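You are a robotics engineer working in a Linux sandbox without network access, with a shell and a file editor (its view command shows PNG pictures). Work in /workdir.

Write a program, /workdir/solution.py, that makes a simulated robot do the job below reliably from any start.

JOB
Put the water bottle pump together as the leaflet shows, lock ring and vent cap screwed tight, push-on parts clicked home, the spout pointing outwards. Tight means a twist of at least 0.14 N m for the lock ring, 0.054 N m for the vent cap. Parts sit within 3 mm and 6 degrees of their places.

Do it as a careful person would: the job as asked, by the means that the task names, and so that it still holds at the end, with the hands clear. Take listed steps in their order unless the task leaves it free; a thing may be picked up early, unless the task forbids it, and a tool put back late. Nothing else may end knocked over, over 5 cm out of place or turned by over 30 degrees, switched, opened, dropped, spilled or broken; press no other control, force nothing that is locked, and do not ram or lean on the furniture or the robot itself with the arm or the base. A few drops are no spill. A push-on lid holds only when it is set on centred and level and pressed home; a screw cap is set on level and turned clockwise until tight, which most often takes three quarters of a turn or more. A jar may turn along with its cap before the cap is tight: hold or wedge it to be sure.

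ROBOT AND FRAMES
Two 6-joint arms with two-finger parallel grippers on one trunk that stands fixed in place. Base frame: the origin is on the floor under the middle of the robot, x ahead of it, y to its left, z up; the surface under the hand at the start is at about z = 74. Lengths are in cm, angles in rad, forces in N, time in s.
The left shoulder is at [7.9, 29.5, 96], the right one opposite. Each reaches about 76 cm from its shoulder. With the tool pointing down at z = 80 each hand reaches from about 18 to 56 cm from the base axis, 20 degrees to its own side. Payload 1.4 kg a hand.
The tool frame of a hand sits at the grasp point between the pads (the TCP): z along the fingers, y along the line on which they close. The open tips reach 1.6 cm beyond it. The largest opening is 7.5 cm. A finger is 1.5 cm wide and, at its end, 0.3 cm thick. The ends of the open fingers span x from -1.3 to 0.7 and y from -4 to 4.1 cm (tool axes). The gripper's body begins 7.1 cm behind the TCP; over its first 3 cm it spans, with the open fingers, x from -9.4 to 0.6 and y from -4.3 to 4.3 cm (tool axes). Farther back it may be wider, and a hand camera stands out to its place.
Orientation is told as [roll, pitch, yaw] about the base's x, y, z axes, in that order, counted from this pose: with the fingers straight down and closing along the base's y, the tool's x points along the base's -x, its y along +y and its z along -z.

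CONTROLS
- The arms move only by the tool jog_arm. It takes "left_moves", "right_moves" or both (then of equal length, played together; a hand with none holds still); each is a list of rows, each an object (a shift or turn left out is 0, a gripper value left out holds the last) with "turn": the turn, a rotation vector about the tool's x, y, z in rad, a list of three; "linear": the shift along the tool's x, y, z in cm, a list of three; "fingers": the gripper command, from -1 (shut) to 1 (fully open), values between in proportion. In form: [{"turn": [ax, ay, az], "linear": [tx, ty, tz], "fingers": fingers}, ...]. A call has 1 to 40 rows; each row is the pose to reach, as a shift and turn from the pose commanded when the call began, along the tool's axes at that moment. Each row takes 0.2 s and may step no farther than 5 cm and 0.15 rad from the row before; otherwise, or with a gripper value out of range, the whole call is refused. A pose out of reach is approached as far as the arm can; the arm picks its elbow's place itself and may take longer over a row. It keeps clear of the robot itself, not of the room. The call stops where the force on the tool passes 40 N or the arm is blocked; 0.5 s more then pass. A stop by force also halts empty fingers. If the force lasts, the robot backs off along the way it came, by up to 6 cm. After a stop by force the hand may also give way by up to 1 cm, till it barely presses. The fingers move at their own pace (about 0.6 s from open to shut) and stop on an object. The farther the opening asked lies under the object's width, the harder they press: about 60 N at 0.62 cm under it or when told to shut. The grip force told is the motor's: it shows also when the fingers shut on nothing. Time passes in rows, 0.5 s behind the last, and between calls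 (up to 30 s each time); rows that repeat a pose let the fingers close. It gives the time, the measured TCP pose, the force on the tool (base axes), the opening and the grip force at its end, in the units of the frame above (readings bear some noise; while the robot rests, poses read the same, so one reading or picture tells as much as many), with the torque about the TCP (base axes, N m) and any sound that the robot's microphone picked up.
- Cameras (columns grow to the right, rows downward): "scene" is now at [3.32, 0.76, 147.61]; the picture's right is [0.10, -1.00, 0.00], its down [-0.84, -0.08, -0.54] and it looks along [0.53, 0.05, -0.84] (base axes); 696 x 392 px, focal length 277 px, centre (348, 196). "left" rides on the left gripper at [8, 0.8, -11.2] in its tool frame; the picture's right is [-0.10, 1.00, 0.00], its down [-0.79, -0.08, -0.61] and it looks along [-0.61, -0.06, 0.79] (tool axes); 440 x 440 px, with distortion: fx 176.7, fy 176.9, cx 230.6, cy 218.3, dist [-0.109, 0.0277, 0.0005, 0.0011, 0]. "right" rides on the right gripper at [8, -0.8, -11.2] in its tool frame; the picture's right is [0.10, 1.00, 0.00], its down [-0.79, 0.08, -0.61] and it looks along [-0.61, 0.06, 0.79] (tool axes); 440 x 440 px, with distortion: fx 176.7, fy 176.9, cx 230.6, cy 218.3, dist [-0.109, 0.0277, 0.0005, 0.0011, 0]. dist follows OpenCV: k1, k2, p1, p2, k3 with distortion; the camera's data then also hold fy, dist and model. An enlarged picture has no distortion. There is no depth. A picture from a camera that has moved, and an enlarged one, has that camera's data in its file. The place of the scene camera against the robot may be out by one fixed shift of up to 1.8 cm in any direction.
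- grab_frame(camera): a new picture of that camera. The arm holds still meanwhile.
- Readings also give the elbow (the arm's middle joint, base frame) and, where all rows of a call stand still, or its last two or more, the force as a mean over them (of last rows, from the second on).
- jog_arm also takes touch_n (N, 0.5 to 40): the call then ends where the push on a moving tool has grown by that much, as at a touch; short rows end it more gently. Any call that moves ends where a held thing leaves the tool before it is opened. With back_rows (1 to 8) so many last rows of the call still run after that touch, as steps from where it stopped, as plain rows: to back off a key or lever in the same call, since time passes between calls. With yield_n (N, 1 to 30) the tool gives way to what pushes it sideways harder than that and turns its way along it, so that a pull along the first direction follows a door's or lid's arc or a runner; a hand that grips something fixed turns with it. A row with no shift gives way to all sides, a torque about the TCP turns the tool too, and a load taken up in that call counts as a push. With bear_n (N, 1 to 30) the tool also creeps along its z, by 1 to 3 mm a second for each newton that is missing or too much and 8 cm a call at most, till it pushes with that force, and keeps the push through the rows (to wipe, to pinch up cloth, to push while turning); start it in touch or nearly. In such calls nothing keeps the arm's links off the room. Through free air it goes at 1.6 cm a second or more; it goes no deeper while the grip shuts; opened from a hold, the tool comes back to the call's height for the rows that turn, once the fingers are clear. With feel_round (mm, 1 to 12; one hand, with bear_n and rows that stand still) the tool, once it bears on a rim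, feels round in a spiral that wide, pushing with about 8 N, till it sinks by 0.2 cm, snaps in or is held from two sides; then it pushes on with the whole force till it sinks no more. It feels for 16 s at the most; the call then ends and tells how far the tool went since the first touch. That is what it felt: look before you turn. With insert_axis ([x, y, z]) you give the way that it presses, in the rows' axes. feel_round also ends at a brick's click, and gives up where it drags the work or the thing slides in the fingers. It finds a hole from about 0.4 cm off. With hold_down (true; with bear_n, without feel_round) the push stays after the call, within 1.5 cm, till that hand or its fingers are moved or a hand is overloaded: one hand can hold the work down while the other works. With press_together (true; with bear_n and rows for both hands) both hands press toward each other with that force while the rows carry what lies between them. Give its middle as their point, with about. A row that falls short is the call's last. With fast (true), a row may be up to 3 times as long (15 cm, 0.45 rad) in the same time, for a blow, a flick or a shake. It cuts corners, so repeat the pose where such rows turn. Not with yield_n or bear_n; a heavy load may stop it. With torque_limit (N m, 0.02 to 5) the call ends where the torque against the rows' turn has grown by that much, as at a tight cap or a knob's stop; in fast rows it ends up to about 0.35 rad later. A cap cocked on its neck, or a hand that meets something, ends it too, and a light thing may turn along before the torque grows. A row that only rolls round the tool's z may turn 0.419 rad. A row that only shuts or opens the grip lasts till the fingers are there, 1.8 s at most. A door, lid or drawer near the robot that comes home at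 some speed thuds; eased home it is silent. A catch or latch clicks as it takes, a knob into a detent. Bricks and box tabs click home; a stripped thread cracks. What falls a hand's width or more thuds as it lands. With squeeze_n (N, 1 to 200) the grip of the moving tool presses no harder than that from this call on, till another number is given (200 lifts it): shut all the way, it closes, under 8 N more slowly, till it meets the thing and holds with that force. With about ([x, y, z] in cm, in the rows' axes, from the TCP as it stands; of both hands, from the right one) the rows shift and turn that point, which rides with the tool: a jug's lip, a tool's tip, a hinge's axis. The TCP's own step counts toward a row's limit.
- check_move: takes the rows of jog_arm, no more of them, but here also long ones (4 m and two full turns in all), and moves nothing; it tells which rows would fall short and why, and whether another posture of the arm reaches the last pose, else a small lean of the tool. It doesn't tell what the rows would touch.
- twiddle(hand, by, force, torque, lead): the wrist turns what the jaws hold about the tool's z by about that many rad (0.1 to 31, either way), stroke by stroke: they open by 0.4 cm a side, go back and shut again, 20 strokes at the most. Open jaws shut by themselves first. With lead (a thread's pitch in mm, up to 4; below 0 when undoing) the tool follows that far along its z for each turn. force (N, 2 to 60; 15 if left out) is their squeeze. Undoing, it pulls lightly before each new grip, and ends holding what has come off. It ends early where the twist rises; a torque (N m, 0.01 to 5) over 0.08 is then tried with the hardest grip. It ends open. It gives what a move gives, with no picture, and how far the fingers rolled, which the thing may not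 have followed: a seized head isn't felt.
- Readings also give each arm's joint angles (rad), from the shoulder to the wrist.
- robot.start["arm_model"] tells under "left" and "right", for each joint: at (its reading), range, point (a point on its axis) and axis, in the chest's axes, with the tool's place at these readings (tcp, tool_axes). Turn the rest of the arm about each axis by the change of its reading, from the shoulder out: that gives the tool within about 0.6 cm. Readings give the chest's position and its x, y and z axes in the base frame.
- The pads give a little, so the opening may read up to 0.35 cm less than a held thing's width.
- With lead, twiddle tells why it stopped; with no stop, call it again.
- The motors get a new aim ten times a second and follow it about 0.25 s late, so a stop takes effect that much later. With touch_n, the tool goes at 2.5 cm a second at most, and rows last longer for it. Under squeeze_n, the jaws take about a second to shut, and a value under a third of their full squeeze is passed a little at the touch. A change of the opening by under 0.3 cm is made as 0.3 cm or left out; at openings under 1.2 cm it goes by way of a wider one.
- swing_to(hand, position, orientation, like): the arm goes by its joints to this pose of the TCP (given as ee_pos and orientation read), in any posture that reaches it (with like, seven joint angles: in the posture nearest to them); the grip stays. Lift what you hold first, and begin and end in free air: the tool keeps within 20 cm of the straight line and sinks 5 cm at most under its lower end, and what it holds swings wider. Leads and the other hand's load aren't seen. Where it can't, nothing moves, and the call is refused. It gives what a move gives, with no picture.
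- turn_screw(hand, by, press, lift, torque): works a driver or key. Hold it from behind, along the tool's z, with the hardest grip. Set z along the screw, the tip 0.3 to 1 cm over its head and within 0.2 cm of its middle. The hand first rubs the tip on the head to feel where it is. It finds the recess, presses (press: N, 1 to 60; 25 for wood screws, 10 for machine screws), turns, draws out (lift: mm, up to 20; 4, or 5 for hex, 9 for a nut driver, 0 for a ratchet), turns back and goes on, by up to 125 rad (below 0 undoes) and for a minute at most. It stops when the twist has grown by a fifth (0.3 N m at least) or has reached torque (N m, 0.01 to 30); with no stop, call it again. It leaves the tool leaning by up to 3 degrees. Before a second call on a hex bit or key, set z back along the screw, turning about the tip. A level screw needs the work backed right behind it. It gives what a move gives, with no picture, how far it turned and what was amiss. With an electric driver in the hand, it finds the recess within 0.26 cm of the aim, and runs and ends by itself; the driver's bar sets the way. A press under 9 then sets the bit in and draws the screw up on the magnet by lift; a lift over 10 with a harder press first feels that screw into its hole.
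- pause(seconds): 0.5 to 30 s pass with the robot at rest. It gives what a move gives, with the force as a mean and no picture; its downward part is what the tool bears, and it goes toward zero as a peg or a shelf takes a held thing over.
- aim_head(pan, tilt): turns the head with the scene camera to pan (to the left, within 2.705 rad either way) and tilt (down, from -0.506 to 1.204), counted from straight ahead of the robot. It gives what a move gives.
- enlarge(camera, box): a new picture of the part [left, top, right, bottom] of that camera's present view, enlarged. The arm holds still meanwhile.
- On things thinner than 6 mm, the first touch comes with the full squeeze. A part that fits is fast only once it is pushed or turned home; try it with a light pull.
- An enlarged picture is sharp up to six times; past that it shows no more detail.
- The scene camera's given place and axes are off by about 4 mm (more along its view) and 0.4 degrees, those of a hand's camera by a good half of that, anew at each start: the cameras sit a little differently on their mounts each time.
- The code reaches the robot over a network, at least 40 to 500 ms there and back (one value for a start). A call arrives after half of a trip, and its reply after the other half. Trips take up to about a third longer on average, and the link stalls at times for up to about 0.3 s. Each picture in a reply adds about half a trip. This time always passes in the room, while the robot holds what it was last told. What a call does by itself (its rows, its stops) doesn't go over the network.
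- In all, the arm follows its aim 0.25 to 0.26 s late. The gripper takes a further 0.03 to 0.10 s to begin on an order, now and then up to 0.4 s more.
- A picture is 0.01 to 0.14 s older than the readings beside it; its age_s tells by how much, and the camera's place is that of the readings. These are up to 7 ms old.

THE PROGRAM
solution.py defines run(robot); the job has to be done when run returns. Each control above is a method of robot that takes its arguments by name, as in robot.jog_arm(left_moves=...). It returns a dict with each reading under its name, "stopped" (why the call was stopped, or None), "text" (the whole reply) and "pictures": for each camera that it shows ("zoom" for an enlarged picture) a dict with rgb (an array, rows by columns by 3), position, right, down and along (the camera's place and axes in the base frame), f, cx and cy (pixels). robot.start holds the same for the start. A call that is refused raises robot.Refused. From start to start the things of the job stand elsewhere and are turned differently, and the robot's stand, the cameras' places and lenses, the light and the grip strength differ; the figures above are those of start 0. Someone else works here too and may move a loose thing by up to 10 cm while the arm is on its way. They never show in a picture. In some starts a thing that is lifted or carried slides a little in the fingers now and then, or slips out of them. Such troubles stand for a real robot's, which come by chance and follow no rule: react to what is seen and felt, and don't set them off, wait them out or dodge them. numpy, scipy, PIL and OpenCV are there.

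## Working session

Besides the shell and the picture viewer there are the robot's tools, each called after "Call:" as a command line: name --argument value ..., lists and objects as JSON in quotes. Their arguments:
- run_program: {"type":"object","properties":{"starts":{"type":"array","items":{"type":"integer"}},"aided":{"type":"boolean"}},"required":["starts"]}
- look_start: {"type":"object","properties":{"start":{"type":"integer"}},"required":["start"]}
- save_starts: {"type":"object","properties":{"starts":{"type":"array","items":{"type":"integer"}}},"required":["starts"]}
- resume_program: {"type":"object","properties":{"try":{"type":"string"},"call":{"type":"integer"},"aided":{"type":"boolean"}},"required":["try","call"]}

Start 0 reads:
time_s: 0.0
left_ee_pos: [32.7, 22.73, 97.3]
left_orientation: [0.005, -0.017, -0.01]
left_ft_force: [0.6, -0.1, 0.7]
left_ft_torque: [0.01, 0.03, -0.01]
left_width: 7.49
left_grip_force: 0.0
left_joint angles: [0.236, 0.166, 0.0, 1.672, 1.29, 1.58, 0.227]
left_elbow: [12.19, 28.51, 122.01]
right_ee_pos: [28.02, -43.33, 96.93]
right_orientation: [-0.005, 0.026, -0.014]
right_ft_force: [0.0, -0.1, -1.2]
right_ft_torque: [0.0, 0.02, -0.02]
right_width: 7.49
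right_grip_force: 0.0
right_joint angles: [-0.459, 0.112, 0.0, 1.756, 1.295, 1.587, -0.445]
right_elbow: [10.42, -32.21, 122.21]
chest position: [0.02, 0.02, 95.99]
chest axes: [[1.0, 0.0, 0.0], [0.0, 1.0, 0.0], [0.0, 0.0, 1.0]]
head pan, tilt: [0.096, 1.005]
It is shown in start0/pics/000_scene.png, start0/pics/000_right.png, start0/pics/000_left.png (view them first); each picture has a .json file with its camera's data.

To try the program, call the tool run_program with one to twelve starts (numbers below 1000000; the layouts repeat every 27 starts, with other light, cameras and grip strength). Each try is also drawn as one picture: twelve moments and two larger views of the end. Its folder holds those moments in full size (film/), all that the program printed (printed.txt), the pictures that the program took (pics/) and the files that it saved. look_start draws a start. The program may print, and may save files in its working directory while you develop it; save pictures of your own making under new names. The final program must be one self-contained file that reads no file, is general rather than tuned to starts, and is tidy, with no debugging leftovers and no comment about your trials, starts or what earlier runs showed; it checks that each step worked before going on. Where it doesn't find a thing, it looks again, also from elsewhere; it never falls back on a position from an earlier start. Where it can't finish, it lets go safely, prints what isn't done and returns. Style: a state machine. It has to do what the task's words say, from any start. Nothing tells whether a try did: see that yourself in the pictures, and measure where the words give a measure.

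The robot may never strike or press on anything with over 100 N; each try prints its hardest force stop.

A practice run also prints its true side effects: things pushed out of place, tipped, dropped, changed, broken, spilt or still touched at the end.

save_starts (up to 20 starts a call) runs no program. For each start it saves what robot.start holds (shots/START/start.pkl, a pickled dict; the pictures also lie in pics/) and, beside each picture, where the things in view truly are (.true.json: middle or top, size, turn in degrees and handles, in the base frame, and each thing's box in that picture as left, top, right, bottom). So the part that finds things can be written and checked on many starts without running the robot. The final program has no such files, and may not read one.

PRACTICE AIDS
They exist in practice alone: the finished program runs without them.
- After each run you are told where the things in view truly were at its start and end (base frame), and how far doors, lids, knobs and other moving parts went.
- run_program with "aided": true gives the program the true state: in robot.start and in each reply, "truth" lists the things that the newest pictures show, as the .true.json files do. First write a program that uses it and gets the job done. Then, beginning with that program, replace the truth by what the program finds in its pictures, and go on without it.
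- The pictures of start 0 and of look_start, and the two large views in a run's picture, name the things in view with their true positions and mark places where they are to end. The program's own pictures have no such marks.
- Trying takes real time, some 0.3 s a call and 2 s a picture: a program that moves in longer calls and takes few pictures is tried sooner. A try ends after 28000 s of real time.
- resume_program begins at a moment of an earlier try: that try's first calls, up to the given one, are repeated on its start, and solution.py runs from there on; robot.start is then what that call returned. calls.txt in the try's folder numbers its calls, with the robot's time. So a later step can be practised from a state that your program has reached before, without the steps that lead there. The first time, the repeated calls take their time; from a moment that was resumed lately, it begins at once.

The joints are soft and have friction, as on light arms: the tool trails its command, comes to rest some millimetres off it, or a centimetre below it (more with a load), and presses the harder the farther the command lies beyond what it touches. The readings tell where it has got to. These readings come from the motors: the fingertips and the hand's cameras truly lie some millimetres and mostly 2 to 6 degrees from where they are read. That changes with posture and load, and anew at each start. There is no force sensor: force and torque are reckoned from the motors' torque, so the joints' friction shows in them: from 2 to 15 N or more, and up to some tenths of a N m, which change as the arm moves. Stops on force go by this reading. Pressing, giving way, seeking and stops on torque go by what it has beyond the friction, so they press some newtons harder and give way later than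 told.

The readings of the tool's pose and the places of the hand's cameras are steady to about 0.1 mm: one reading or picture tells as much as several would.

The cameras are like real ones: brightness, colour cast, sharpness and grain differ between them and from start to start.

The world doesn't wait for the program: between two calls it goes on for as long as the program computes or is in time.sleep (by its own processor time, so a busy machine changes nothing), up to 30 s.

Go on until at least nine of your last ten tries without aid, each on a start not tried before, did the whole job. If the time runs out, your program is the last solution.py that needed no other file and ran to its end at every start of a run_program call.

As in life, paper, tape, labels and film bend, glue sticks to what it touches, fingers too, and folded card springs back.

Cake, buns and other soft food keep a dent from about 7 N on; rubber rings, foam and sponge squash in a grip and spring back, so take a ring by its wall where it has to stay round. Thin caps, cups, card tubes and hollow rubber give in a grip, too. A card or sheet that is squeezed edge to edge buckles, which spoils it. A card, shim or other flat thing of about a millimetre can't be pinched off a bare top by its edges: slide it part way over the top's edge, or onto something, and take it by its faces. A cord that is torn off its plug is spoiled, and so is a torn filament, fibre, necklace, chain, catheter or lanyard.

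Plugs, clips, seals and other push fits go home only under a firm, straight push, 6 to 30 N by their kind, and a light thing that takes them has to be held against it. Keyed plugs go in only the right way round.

```bash
cd /workdir; ls -laR . | head -50; nproc; free -g; python3 -V
```

```text
.:
total 16
drwxr-xr-x  4 agent agent 4096 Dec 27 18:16 .
drwxr-xr-x 22 root  root  4096 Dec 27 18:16 ..
drwxr-xr-x  2 agent agent 4096 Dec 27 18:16 pics
drwxr-xr-x  3 agent agent 4096 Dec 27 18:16 start0

./pics:
total 8
drwxr-xr-x 2 agent agent 4096 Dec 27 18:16 .
drwxr-xr-x 4 agent agent 4096 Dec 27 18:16 ..

./start0:
total 12
drwxr-xr-x 3 agent agent 4096 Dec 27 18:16 .
drwxr-xr-x 4 agent agent 4096 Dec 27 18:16 ..
drwxr-xr-x 2 agent agent 4096 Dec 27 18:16 pics

./start0/pics:
total 876
drwxr-xr-x 2 agent agent   4096 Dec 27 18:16 .
drwxr-xr-x 3 agent agent   4096 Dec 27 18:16 ..
-rw-r--r-- 1 agent agent    273 Jan  1  1970 000_left.json
-rw-r--r-- 1 agent agent 240522 Jan  1  1970 000_left.png
-rw-r--r-- 1 agent agent    275 Jan  1  1970 000_right.json
-rw-r--r-- 1 agent agent 272163 Jan  1  1970 000_right.png
-rw-r--r-- 1 agent agent    193 Jan  1  1970 000_scene.json
-rw-r--r-- 1 agent agent 356426 Jan  1  1970 000_scene.png
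2
               total        used        free      shared  buff/cache   available
Mem:               3           0           3           0           0           3
Swap:              0           0           0
Python 3.13.15
```

View /workdir/start0/pics/000_scene.png

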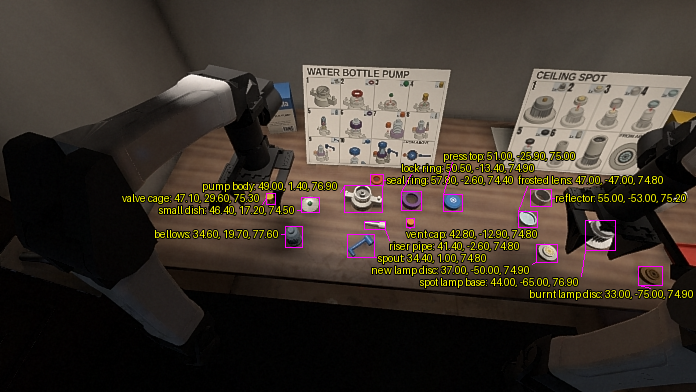

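View /workdir/start0/pics/000_right.png

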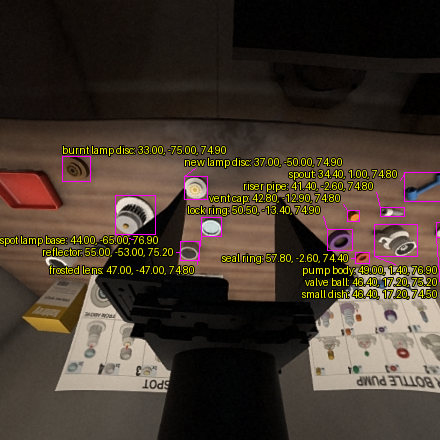

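View /workdir/start0/pics/000_left.png

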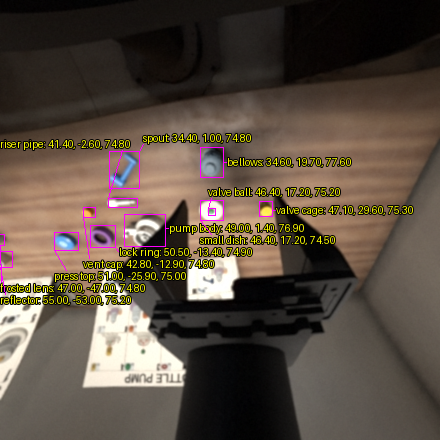

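```bash
cd /workdir; cat start0/pics/*.json; cat > solution.py <<'EOF'
import numpy as np, pickle
from PIL import Image
def run(robot):
    s=robot.start
    print({k:(v if k not in('pictures',) else list(v)) for k,v in s.items()})
    for i,b in enumerate([[298,60,458,170],[300,75,380,120],[370,75,455,120],[300,105,380,168],[370,105,455,168],[335,170,435,235],[250,180,340,255],[335,210,425,265],[390,175,480,230]]):
        r=robot.enlarge(camera='scene',box=b)
        print(r['text'])
        print({k:(v if k!='rgb' else v.shape) for k,v in r['pictures']['zoom'].items()})
EOF
```

```text
{"position": [24.52, 23.62, 108.35], "right": [0.1077, 0.9941, 0.0069], "down": [0.7747, -0.0883, 0.6261], "along": [0.623, -0.0621, -0.7797], "f": 176.7, "cx": 230.6, "cy": 218.3, "fy": 176.9, "dist": [-0.109, 0.0277, 0.0005, 0.0011, 0], "model": "radial", "age_s": 0.054}{"position": [20.27, -43.93, 108.35], "right": [-0.0824, 0.9966, -0.0038], "down": [0.8028, 0.0687, 0.5923], "along": [0.5905, 0.0457, -0.8058], "f": 176.7, "cx": 230.6, "cy": 218.3, "fy": 176.9, "dist": [-0.109, 0.0277, 0.0005, 0.0011, 0], "model": "radial", "age_s": 0.051}{"position": [3.32, 0.76, 147.61], "right": [0.0954, -0.9954, 0.0], "down": [-0.8409, -0.0806, -0.5351], "along": [0.5327, 0.051, -0.8448], "f": 276.8, "cx": 348.0, "cy": 196.0, "age_s": 0.049}
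```

Call:
run_program --starts '[0]' --aided true

```text
start 0: the program ran to its end; ended at 1 s after 9 calls; force stops 0; side effects: none; picture: runs/001_start0/film.png
truly, at the start (base frame, cm): pump body middle [49.0, 1.4, 76.9], turned -98.0 degrees; seal ring middle [57.8, -2.6, 74.4], turned -31.0 degrees; valve ball middle [46.4, 17.2, 75.2], turned -120.0 degrees; bellows middle [34.6, 19.7, 77.6], turned 105.0 degrees; valve cage middle [47.1, 29.6, 75.3], turned 165.0 degrees; lock ring middle [50.5, -13.4, 74.9], turned 114.0 degrees; vent cap middle [42.8, -12.9, 74.8], turned 132.0 degrees; riser pipe middle [41.4, -2.6, 74.8], turned 158.0 degrees; spout middle [34.4, 1.0, 74.8], turned 129.0 degrees; press top middle [51.0, -25.9, 75.0], turned -49.0 degrees; new lamp disc middle [37.0, -50.0, 74.9], turned -90.0 degrees; small dish middle [46.4, 17.2, 74.5], turned -120.0 degrees; frosted lens middle [47.0, -47.0, 74.8], turned -90.0 degrees; spot lamp base middle [44.0, -65.0, 76.9], turned -90.0 degrees; reflector middle [55.0, -53.0, 75.2], turned -90.0 degrees; burnt lamp disc middle [33.0, -75.0, 74.9], turned -90.0 degrees
truly, at the end (base frame, cm): pump body middle [49.0, 1.4, 76.9], turned -98.0 degrees; seal ring middle [57.8, -2.6, 74.4], turned -31.0 degrees; valve ball middle [46.4, 17.2, 75.2], turned -120.0 degrees; bellows middle [34.6, 19.7, 77.6], turned 105.0 degrees; valve cage middle [47.1, 29.6, 75.3], turned 165.0 degrees; lock ring middle [50.5, -13.4, 74.9], turned 114.0 degrees; vent cap middle [42.8, -12.9, 74.8], turned 132.0 degrees; riser pipe middle [41.4, -2.6, 74.8], turned 158.0 degrees; spout middle [34.4, 1.0, 74.8], turned 129.0 degrees; press top middle [51.0, -25.9, 75.0], turned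 -49.0 degrees; new lamp disc middle [37.0, -50.0, 74.9], turned -90.0 degrees; small dish middle [46.4, 17.2, 74.5], turned -120.0 degrees; frosted lens middle [47.0, -47.0, 74.8], turned -90.0 degrees; spot lamp base middle [44.0, -65.0, 76.9], turned -90.0 degrees; reflector middle [55.0, -53.0, 75.2], turned -90.0 degrees; burnt lamp disc middle [33.0, -75.0, 74.9], turned -90.0 degrees
: 986.4, 'cx': 241.1, 'cy': 484.7, 'age_s': 0.032, 'rgb': (392, 696, 3)}
8.70 times; it has an f, cx and cy of its own
{'position': array([  3.32,   0.76, 147.61]), 'right': array([ 0.0954, -0.9954,  0.    ]), 'down': array([-0.8409, -0.0806, -0.5351]), 'along': array([ 0.5327,  0.051 , -0.8448]), 'f': 2408.0, 'cx': 417.6, 'cy': 1052.9, 'age_s': 0.022, 'rgb': (392, 696, 3)}
8.19 times; it has an f, cx and cy of its own
{'position': array([  3.32,   0.76, 147.61]), 'right': array([ 0.0954, -0.9954,  0.    ]), 'down': array([-0.8409, -0.0806, -0.5351]), 'along': array([ 0.5327,  0.051 , -0.8448]), 'f': 2266.4, 'cx': -180.1, 'cy': 1002.5, 'age_s': 0.035, 'rgb': (392, 696, 3)}
6.22 times; it has an f, cx and cy of its own
{'position': array([  3.32,   0.76, 147.61]), 'right': array([ 0.0954, -0.9954,  0.    ]), 'down': array([-0.8409, -0.0806, -0.5351]), 'along': array([ 0.5327,  0.051 , -0.8448]), 'f': 1722.2, 'cx': 397.8, 'cy': 566.2, 'age_s': 0.025, 'rgb': (392, 696, 3)}
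6.22 times; it has an f, cx and cy of its own
{'position': array([  3.32,   0.76, 147.61]), 'right': array([ 0.0954, -0.9954,  0.    ]), 'down': array([-0.8409, -0.0806, -0.5351]), 'along': array([ 0.5327,  0.051 , -0.8448]), 'f': 1722.2, 'cx': -53.3, 'cy': 566.2, 'age_s': 0.038, 'rgb': (392, 696, 3)}
6.03 times; it has an f, cx and cy of its own
{'position': array([  3.32,   0.76, 147.61]), 'right': array([ 0.0954, -0.9954,  0.    ]), 'down': array([-0.8409, -0.0806, -0.5351]), 'along': array([ 0.5327,  0.051 , -0.8448]), 'f': 1669.2, 'cx': 124.9, 'cy': 156.8, 'age_s': 0.051, 'rgb': (392, 696, 3)}
5.23 times; it has an f, cx and cy of its own
{'position': array([  3.32,   0.76, 147.61]), 'right': array([ 0.0954, -0.9954,  0.    ]), 'down': array([-0.8409, -0.0806, -0.5351]), 'along': array([ 0.5327,  0.051 , -0.8448]), 'f': 1446.6, 'cx': 625.0, 'cy': 83.6, 'age_s': 0.041, 'rgb': (392, 696, 3)}
7.13 times; it has an f, cx and cy of its own
{'position': array([  3.32,   0.76, 147.61]), 'right': array([ 0.0954, -0.9954,  0.    ]), 'down': array([-0.8409, -0.0806, -0.5351]), 'along': array([ 0.5327,  0.051 , -0.8448]), 'f': 1972.7, 'cx': 119.9, 'cy': -99.8, 'age_s': 0.031, 'rgb': (392, 696, 3)}
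7.13 times; it has an f, cx and cy of its own
{'position': array([  3.32,   0.76, 147.61]), 'right': array([ 0.0954, -0.9954,  0.    ]), 'down': array([-0.8409, -0.0806, -0.5351]), 'along': array([ 0.5327,  0.051 , -0.8448]), 'f': 1972.7, 'cx': -272.1, 'cy': 149.7, 'age_s': 0.044, 'rgb': (392, 696, 3)}
```

Call:
save_starts --starts '[0,1,2,3,4,5,6,7,8,9,10,11,12,13,14,15,16,17,18,19]'

```text
shots/0: start.pkl, pics/000_scene.true.json, pics/000_right.true.json, pics/000_left.true.json
shots/1: start.pkl, pics/000_scene.true.json, pics/000_right.true.json, pics/000_left.true.json
shots/2: start.pkl, pics/000_scene.true.json, pics/000_right.true.json, pics/000_left.true.json
shots/3: start.pkl, pics/000_scene.true.json, pics/000_right.true.json, pics/000_left.true.json
shots/4: start.pkl, pics/000_scene.true.json, pics/000_right.true.json, pics/000_left.true.json
shots/5: start.pkl, pics/000_scene.true.json, pics/000_right.true.json, pics/000_left.true.json
shots/6: start.pkl, pics/000_scene.true.json, pics/000_right.true.json, pics/000_left.true.json
shots/7: start.pkl, pics/000_scene.true.json, pics/000_right.true.json, pics/000_left.true.json
shots/8: start.pkl, pics/000_scene.true.json, pics/000_right.true.json, pics/000_left.true.json
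shots/9: start.pkl, pics/000_scene.true.json, pics/000_right.true.json, pics/000_left.true.json
shots/10: start.pkl, pics/000_scene.true.json, pics/000_right.true.json, pics/000_left.true.json
shots/11: start.pkl, pics/000_scene.true.json, pics/000_right.true.json, pics/000_left.true.json
shots/12: start.pkl, pics/000_scene.true.json, pics/000_right.true.json, pics/000_left.true.json
shots/13: start.pkl, pics/000_scene.true.json, pics/000_right.true.json, pics/000_left.true.json
shots/14: start.pkl, pics/000_scene.true.json, pics/000_right.true.json, pics/000_left.true.json
shots/15: start.pkl, pics/000_scene.true.json, pics/000_right.true.json, pics/000_left.true.json
shots/16: start.pkl, pics/000_scene.true.json, pics/000_right.true.json, pics/000_left.true.json
shots/17: start.pkl, pics/000_scene.true.json, pics/000_right.true.json, pics/000_left.true.json
shots/18: start.pkl, pics/000_scene.true.json, pics/000_right.true.json, pics/000_left.true.json
shots/19: start.pkl, pics/000_scene.true.json, pics/000_right.true.json, pics/000_left.true.json
```

```bash
cd /workdir; ls -R runs/001_start0 | head -60; head -c 7000 runs/001_start0/printed.txt; cat shots/0/pics/000_scene.true.json
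```

```text
runs/001_start0:
calls.txt
film
film.png
pics
printed.txt
solution.py

runs/001_start0/film:
00_0s.png
01_0s.png
02_0s.png
03_0s.png
04_0s.png
05_0s.png
06_1s.png
07_1s.png
08_1s.png
09_1s.png
10_1s.png
11_1s.png

runs/001_start0/pics:
000_left.json
000_left.png
000_right.json
000_right.png
000_scene.json
000_scene.png
001_zoom.json
001_zoom.png
002_zoom.json
002_zoom.png
003_zoom.json
003_zoom.png
004_zoom.json
004_zoom.png
005_zoom.json
005_zoom.png
006_zoom.json
006_zoom.png
007_zoom.json
007_zoom.png
008_zoom.json
008_zoom.png
009_zoom.json
009_zoom.png
{'stopped': None, 'text': 'time_s: 0.0\nleft_ee_pos: [32.7, 22.73, 97.3]\nleft_orientation: [0.005, -0.017, -0.01]\nleft_ft_force: [0.6, -0.1, 0.7]\nleft_ft_torque: [0.01, 0.03, -0.01]\nleft_width: 7.49\nleft_grip_force: 0.0\nleft_joint angles: [0.236, 0.166, 0.0, 1.672, 1.29, 1.58, 0.227]\nleft_elbow: [12.19, 28.51, 122.01]\nright_ee_pos: [28.02, -43.33, 96.93]\nright_orientation: [-0.005, 0.026, -0.014]\nright_ft_force: [0.0, -0.1, -1.2]\nright_ft_torque: [0.0, 0.02, -0.02]\nright_width: 7.49\nright_grip_force: 0.0\nright_joint angles: [-0.459, 0.112, 0.0, 1.756, 1.295, 1.587, -0.445]\nright_elbow: [10.42, -32.21, 122.21]\nchest position: [0.02, 0.02, 95.99]\nchest axes: [[1.0, 0.0, 0.0], [0.0, 1.0, 0.0], [0.0, 0.0, 1.0]]\nhead pan, tilt: [0.096, 1.005]', 'time_s': 0.0, 'left_ee_pos': [32.7, 22.73, 97.3], 'left_orientation': [0.005, -0.017, -0.01], 'left_ft_force': [0.6, -0.1, 0.7], 'left_ft_torque': [0.01, 0.03, -0.01], 'left_width': 7.49, 'left_grip_force': 0.0, 'left_joint angles': [0.236, 0.166, 0.0, 1.672, 1.29, 1.58, 0.227], 'left_elbow': [12.19, 28.51, 122.01], 'right_ee_pos': [28.02, -43.33, 96.93], 'right_orientation': [-0.005, 0.026, -0.014], 'right_ft_force': [0.0, -0.1, -1.2], 'right_ft_torque':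 [0.0, 0.02, -0.02], 'right_width': 7.49, 'right_grip_force': 0.0, 'right_joint angles': [-0.459, 0.112, 0.0, 1.756, 1.295, 1.587, -0.445], 'right_elbow': [10.42, -32.21, 122.21], 'chest position': [0.02, 0.02, 95.99], 'chest axes': [[1.0, 0.0, 0.0], [0.0, 1.0, 0.0], [0.0, 0.0, 1.0]], 'head pan, tilt': [0.096, 1.005], 'truth': [{'name': 'pump body', 'centre': [49.0, 1.4, 76.9], 'size': [11.5, 6.8, 5.8], 'yaw': -98.0, 'tilt': 0, 'foot_top_z': [74.0, 79.8]}, {'name': 'seal ring', 'centre': [57.8, -2.6, 74.4], 'size': [4.0, 4.0, 0.8], 'yaw': -31.0, 'tilt': 0, 'foot_top_z': [74.0, 74.8]}, {'name': 'valve ball', 'centre': [46.4, 17.2, 75.2], 'size': [1.6, 1.6, 1.6], 'yaw': -120.0, 'tilt': 0, 'foot_top_z': [74.4, 76.0]}, {'name': 'bellows', 'centre': [34.6, 19.7, 77.6], 'size': [4.0, 4.0, 7.2], 'yaw': 105.0, 'tilt': 0, 'foot_top_z': [74.0, 81.2]}, {'name': 'valve cage', 'centre': [47.1, 29.6, 75.3], 'size': [2.6, 2.6, 2.6], 'yaw': 165.0, 'tilt': 0, 'foot_top_z': [74.0, 76.6]}, {'name': 'lock ring', 'centre': [50.5, -13.4, 74.9], 'size': [5.8, 5.8, 1.9], 'yaw': 114.0, 'tilt': 0, 'foot_top_z': [74.0, 75.9]}, {'name': 'vent cap', 'centre': [42.8, -12.9, 74.8], 'size': [2.2, 2.2, 1.6], 'yaw': 132.0, 'tilt': 0, 'foot_top_z': [74.0, 75.6]}, {'name': 'riser pipe', 'centre': [41.4, -2.6, 74.8], 'size': [1.9, 1.9, 6.0], 'yaw': 158.0, 'tilt': 94, 'foot_top_z': [73.4, 76.2]}, {'name': 'spout', 'centre': [34.4, 1.0, 74.8], 'size': [7.6, 1.9, 2.8], 'yaw': 129.0, 'tilt': 90, 'foot_top_z': [73.6, 75.9]}, {'name': 'press top', 'centre': [51.0, -25.9, 75.0], 'size': [5.2, 5.2, 2.0], 'yaw': -49.0, 'tilt': 0, 'foot_top_z': [74.0, 76.0]}, {'name': 'new lamp disc', 'centre': [37.0, -50.0, 74.9], 'size': [4.7, 4.7, 1.8], 'yaw': -90.0, 'tilt': 0, 'foot_top_z': [74.0, 75.8]}, {'name': 'small dish', 'centre':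 [46.4, 17.2, 74.5], 'size': [5.4, 5.3, 1.1], 'yaw': -120.0, 'tilt': 0, 'foot_top_z': [74.0, 75.1]}, {'name': 'frosted lens', 'centre': [47.0, -47.0, 74.8], 'size': [4.7, 4.7, 1.7], 'yaw': -90.0, 'tilt': 0, 'foot_top_z': [74.0, 75.7]}, {'name': 'spot lamp base', 'centre': [44.0, -65.0, 76.9], 'size': [9.0, 9.0, 5.8], 'yaw': -90.0, 'tilt': 0, 'foot_top_z': [74.0, 79.8]}, {'name': 'reflector', 'centre': [55.0, -53.0, 75.2], 'size': [4.7, 4.7, 2.4], 'yaw': -90.0, 'tilt': 0, 'foot_top_z': [74.0, 76.4]}, {'name': 'burnt lamp disc', 'centre': [33.0, -75.0, 74.9], 'size': [4.7, 4.7, 1.8], 'yaw': -90.0, 'tilt': 0, 'foot_top_z': [74.0, 75.8]}], 'pictures': ['scene', 'right', 'left'], 'arm_model': {'left': {'at': [0.23597, 0.16528, 0.0, 1.67133, 1.28945, 1.58005, 0.22637], 'range': [[-2.58309, 3.01942], [-1.53589, 2.05949], [0.0, 0.0], [0.03491, 3.05433], [-1.53589, 1.53589], [0.03491, 3.10669], [-2.05949, 2.05949]], 'point': [[6.0, 30.0, -4.09], [7.94, 29.53, 0.0], [7.94, 29.53, 0.0], [12.17, 28.51, 26.04], [36.68, 22.62, 25.4], [40.64, 21.67, 18.06], [36.86, 22.61, 14.47]], 'axis': [[0.0, 0.0, -1.0], [0.2338, 0.9723, 0.0], [0.0, 0.0, 0.0], [0.2338, 0.9723, 0.0], [0.2338, 0.9723, 0.0], [0.9722, -0.2338, 0.0156], [-0.0174, -0.0054, 0.9998]], 'slides': [False, False, False, False, False, False, False], 'tcp': [32.69, 22.73, 1.29], 'tool_axes': [[-0.9998, 0.0097, -0.0173], [0.0096, 0.9999, 0.0056], [0.0174, 0.0054, -0.9998]]}, 'right': {'at': [-0.45989, 0.11135, 0.0, 1.7551, 1.29573, 1.58703, -0.44541], 'range': [[-2.58309, 3.01942], [-1.53589, 2.05949], [0.0, 0.0], [0.03491, 3.05433], [-1.53589, 1.53589], [0.03491, 3.10669], [-2.05949, 2.05949]], 'point': [[6.0, -30.0, -4.09], [7.79, -30.89, 0.0], [7.79, -30.89, 0.0], [10.42, -32.19, 26.24], [32.99, -43.36, 24.84], [36.39, -45.05,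 17.36], [32.76, -43.32, 13.91]], 'axis': [[0.0, 0.0, 1.0], [0.4438, 0.8961, 0.0], [0.0, 0.0, 0.0], [0.4438, 0.8961, 0.0], [0.4438, 0.8961, 0.0], [-0.8959, 0.4438, 0.0205], [-0.0256, -0.0055, -0.9997]], 'slides': [False, False, False, False, False, False, False], 'tcp': [28.03, -43.33, 0.93], 'tool_axes': [[-0.9996, 0.0144, 0.0255], [0.0143, 0.9999, -0.0059], [-0.0256, -0.0055, -0.9997]]}}}
3.56 times; it has an f, cx and cy of its own
{'position': array([  3.32,   0.76, 147.61]), 'right': array([ 0.0954, -0.9954,  0.    ]), 'down': array([-0.8409, -0.0806, -0.5351]), 'along': array([ 0.5327,  0.051 , -0.8448]), 'f': 986.4, 'cx': 241.1, 'cy': 484.7, 'age_s': 0.032, 'rgb': (392, 696, 3)}
8.70 times; it has an f, cx and cy of its own
{'position': array([  3.32,   0.76, 147.61]), 'right': array([ 0.0954, -0.9954,  0.    ]), 'down': array([-0.8409, -0.0806, -0.5351]), 'along': array([ 0.5327,  0.051 , -0.8448]), 'f': 2408.0, 'cx': 417.6, 'cy': 1052.9, 'age_s': 0.022, 'rgb': (392, 696, 3)}
8.19 times; it has an f, cx and cy of its own
{'position': array([  3.32,   0.76, 147.61]), 'right': array([ 0.0954, -0.9954,  0.    ]), 'down': array([-0.8409, -0.0806, -0.5351]), 'along': array([ 0.5327,  0.051 , -0.8448]), 'f': 2266.4, 'cx': -180.1, 'cy': 1002.5, 'age_s': 0.035, 'rgb': (392, 696, 3)}
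6.22 times; it has an f, cx and cy of its own
{'position': array([  3.32,   0.76, 147.61]), 'right': array([ 0.0954, -0.9954,  0.    ]), 'down': array([-0.8409, -0.0806, -0.5351]), 'along': array([ 0.5327,  0.051 , -0.8448]), 'f': 1722.2, 'cx': 397.8, 'cy': 566.2, 'age_s': 0.025, 'rgb': (392, 696, 3)}
6.22 times; it has an f, cx and cy of its own
{'position': array([  3.32,   0.76, 147.61]), 'right': array([ 0.0954, -0.9954,  0.    ]), 'down': array([-0.8409, -0.0806, -0.5351]), 'along': array([ 0.5327,  0.051 , -0.8448]), 'f': 1722.2, 'cx': -53.3, 'cy': 566.2, 'age_s': 0.038, 'rgb': (392, 696, 3)}
6.03 times; it has an f, cx and cy of its own
{'position': array([  3.32,   0.76, 147.61]), 'right': array([ 0.0954, -0.9954,  0.    ]), 'down': array([-0.8409, -0.0806, -0.5351]), 'along': array([ 0.5327,  0.051 , -0.8448]), 'f': 1669.2, 'cx': 124.9, {"time_s": 0.0, "things": [{"name": "pump body", "centre": [49.0, 1.4, 76.9], "size": [11.5, 6.8, 5.8], "yaw": -98.0, "tilt": 0, "foot_top_z": [74.0, 79.8], "box": [344, 185, 382, 212]}, {"name": "seal ring", "centre": [57.8, -2.6, 74.4], "size": [4.0, 4.0, 0.8], "yaw": -31.0, "tilt": 0, "foot_top_z": [74.0, 74.8], "box": [370, 174, 383, 185]}, {"name": "valve ball", "centre": [46.4, 17.2, 75.2], "size": [1.6, 1.6, 1.6], "yaw": -120.0, "tilt": 0, "foot_top_z": [74.4, 76.0]}, {"name": "bellows", "centre": [34.6, 19.7, 77.6], "size": [4.0, 4.0, 7.2], "yaw": 105.0, "tilt": 0, "foot_top_z": [74.0, 81.2], "box": [285, 226, 302, 247]}, {"name": "valve cage", "centre": [47.1, 29.6, 75.3], "size": [2.6, 2.6, 2.6], "yaw": 165.0, "tilt": 0, "foot_top_z": [74.0, 76.6], "box": [266, 193, 275, 204]}, {"name": "lock ring", "centre": [50.5, -13.4, 74.9], "size": [5.8, 5.8, 1.9], "yaw": 114.0, "tilt": 0, "foot_top_z": [74.0, 75.9], "box": [401,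 191, 421, 210]}, {"name": "vent cap", "centre": [42.8, -12.9, 74.8], "size": [2.2, 2.2, 1.6], "yaw": 132.0, "tilt": 0, "foot_top_z": [74.0, 75.6], "box": [406, 218, 414, 227]}, {"name": "riser pipe", "centre": [41.4, -2.6, 74.8], "size": [1.9, 1.9, 6.0], "yaw": 158.0, "tilt": 94, "foot_top_z": [73.4, 76.2], "box": [364, 221, 385, 229]}, {"name": "spout", "centre": [34.4, 1.0, 74.8], "size": [7.6, 1.9, 2.8], "yaw": 129.0, "tilt": 90, "foot_top_z": [73.6, 75.9], "box": [347, 234, 374, 257]}, {"name": "press top", "centre": [51.0, -25.9, 75.0], "size": [5.2, 5.2, 2.0], "yaw": -49.0, "tilt": 0, "foot_top_z": [74.0, 76.0], "box": [443, 194, 462, 211]}, {"name": "new lamp disc", "centre": [37.0, -50.0, 74.9], "size": [4.7, 4.7, 1.8], "yaw": -90.0, "tilt": 0, "foot_top_z": [74.0, 75.8], "box": [536, 244, 557, 262]}, {"name": "small dish", "centre": [46.4, 17.2, 74.5], "size": [5.4, 5.3, 1.1], "yaw": -120.0, "tilt": 0, "foot_top_z": [74.0, 75.1], "box": [301, 197, 319, 212]}, {"name": "frosted lens", "centre": [47.0, -47.0, 74.8], "size": [4.7, 4.7, 1.7], "yaw": -90.0, "tilt": 0, "foot_top_z": [74.0, 75.7], "box": [518, 211, 537, 227]}, {"name": "spot lamp base", "centre": [44.0, -65.0, 76.9], "size": [9.0, 9.0, 5.8], "yaw": -90.0, "tilt": 0, "foot_top_z": [74.0, 79.8], "box": [585, 220, 615, 250]}, {"name": "reflector", "centre": [55.0, -53.0, 75.2], "size": [4.7, 4.7, 2.4], "yaw": -90.0, "tilt": 0, "foot_top_z": [74.0, 76.4], "box": [530, 189, 551, 206]}, {"name": "burnt lamp disc", "centre": [33.0, -75.0, 74.9], "size": [4.7, 4.7, 1.8], "yaw": -90.0, "tilt": 0, "foot_top_z": [74.0, 75.8], "box": [638, 266, 662, 285]}]}
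```

View /workdir/runs/001_start0/pics/001_zoom.png

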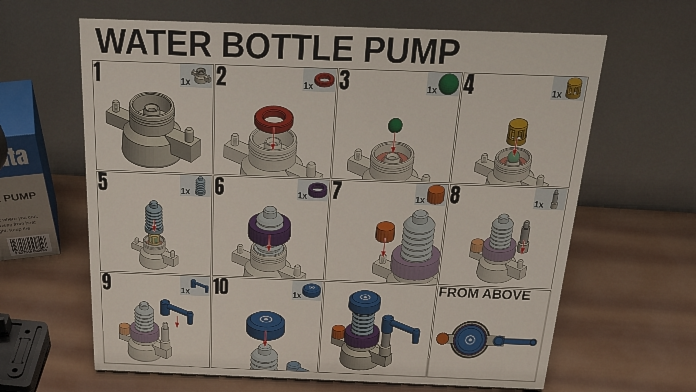

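```bash
cd /workdir; mkdir -p tmp; cat > mont.py <<'EOF'
import sys
from PIL import Image
# usage: mont.py out cols scale files...
out=sys.argv[1]; cols=int(sys.argv[2]); sc=float(sys.argv[3]); fs=sys.argv[4:]
ims=[Image.open(f).convert('RGB') for f in fs]
ims=[i.resize((int(i.width*sc),int(i.height*sc)),Image.LANCZOS) for i in ims]
w=max(i.width for i in ims); h=max(i.height for i in ims)
rows=(len(ims)+cols-1)//cols
M=Image.new('RGB',(w*cols,h*rows))
for k,i in enumerate(ims): M.paste(i,((k%cols)*w,(k//cols)*h))
M.save(out)
EOF
cd runs/001_start0/pics; python3 /workdir/mont.py /workdir/tmp/a.png 2 1.3 00[2345]_zoom.png;  python3 /workdir/mont.py /workdir/tmp/b.png 2 1.3 00[6789]_zoom.png
```

```text
(no output)
```

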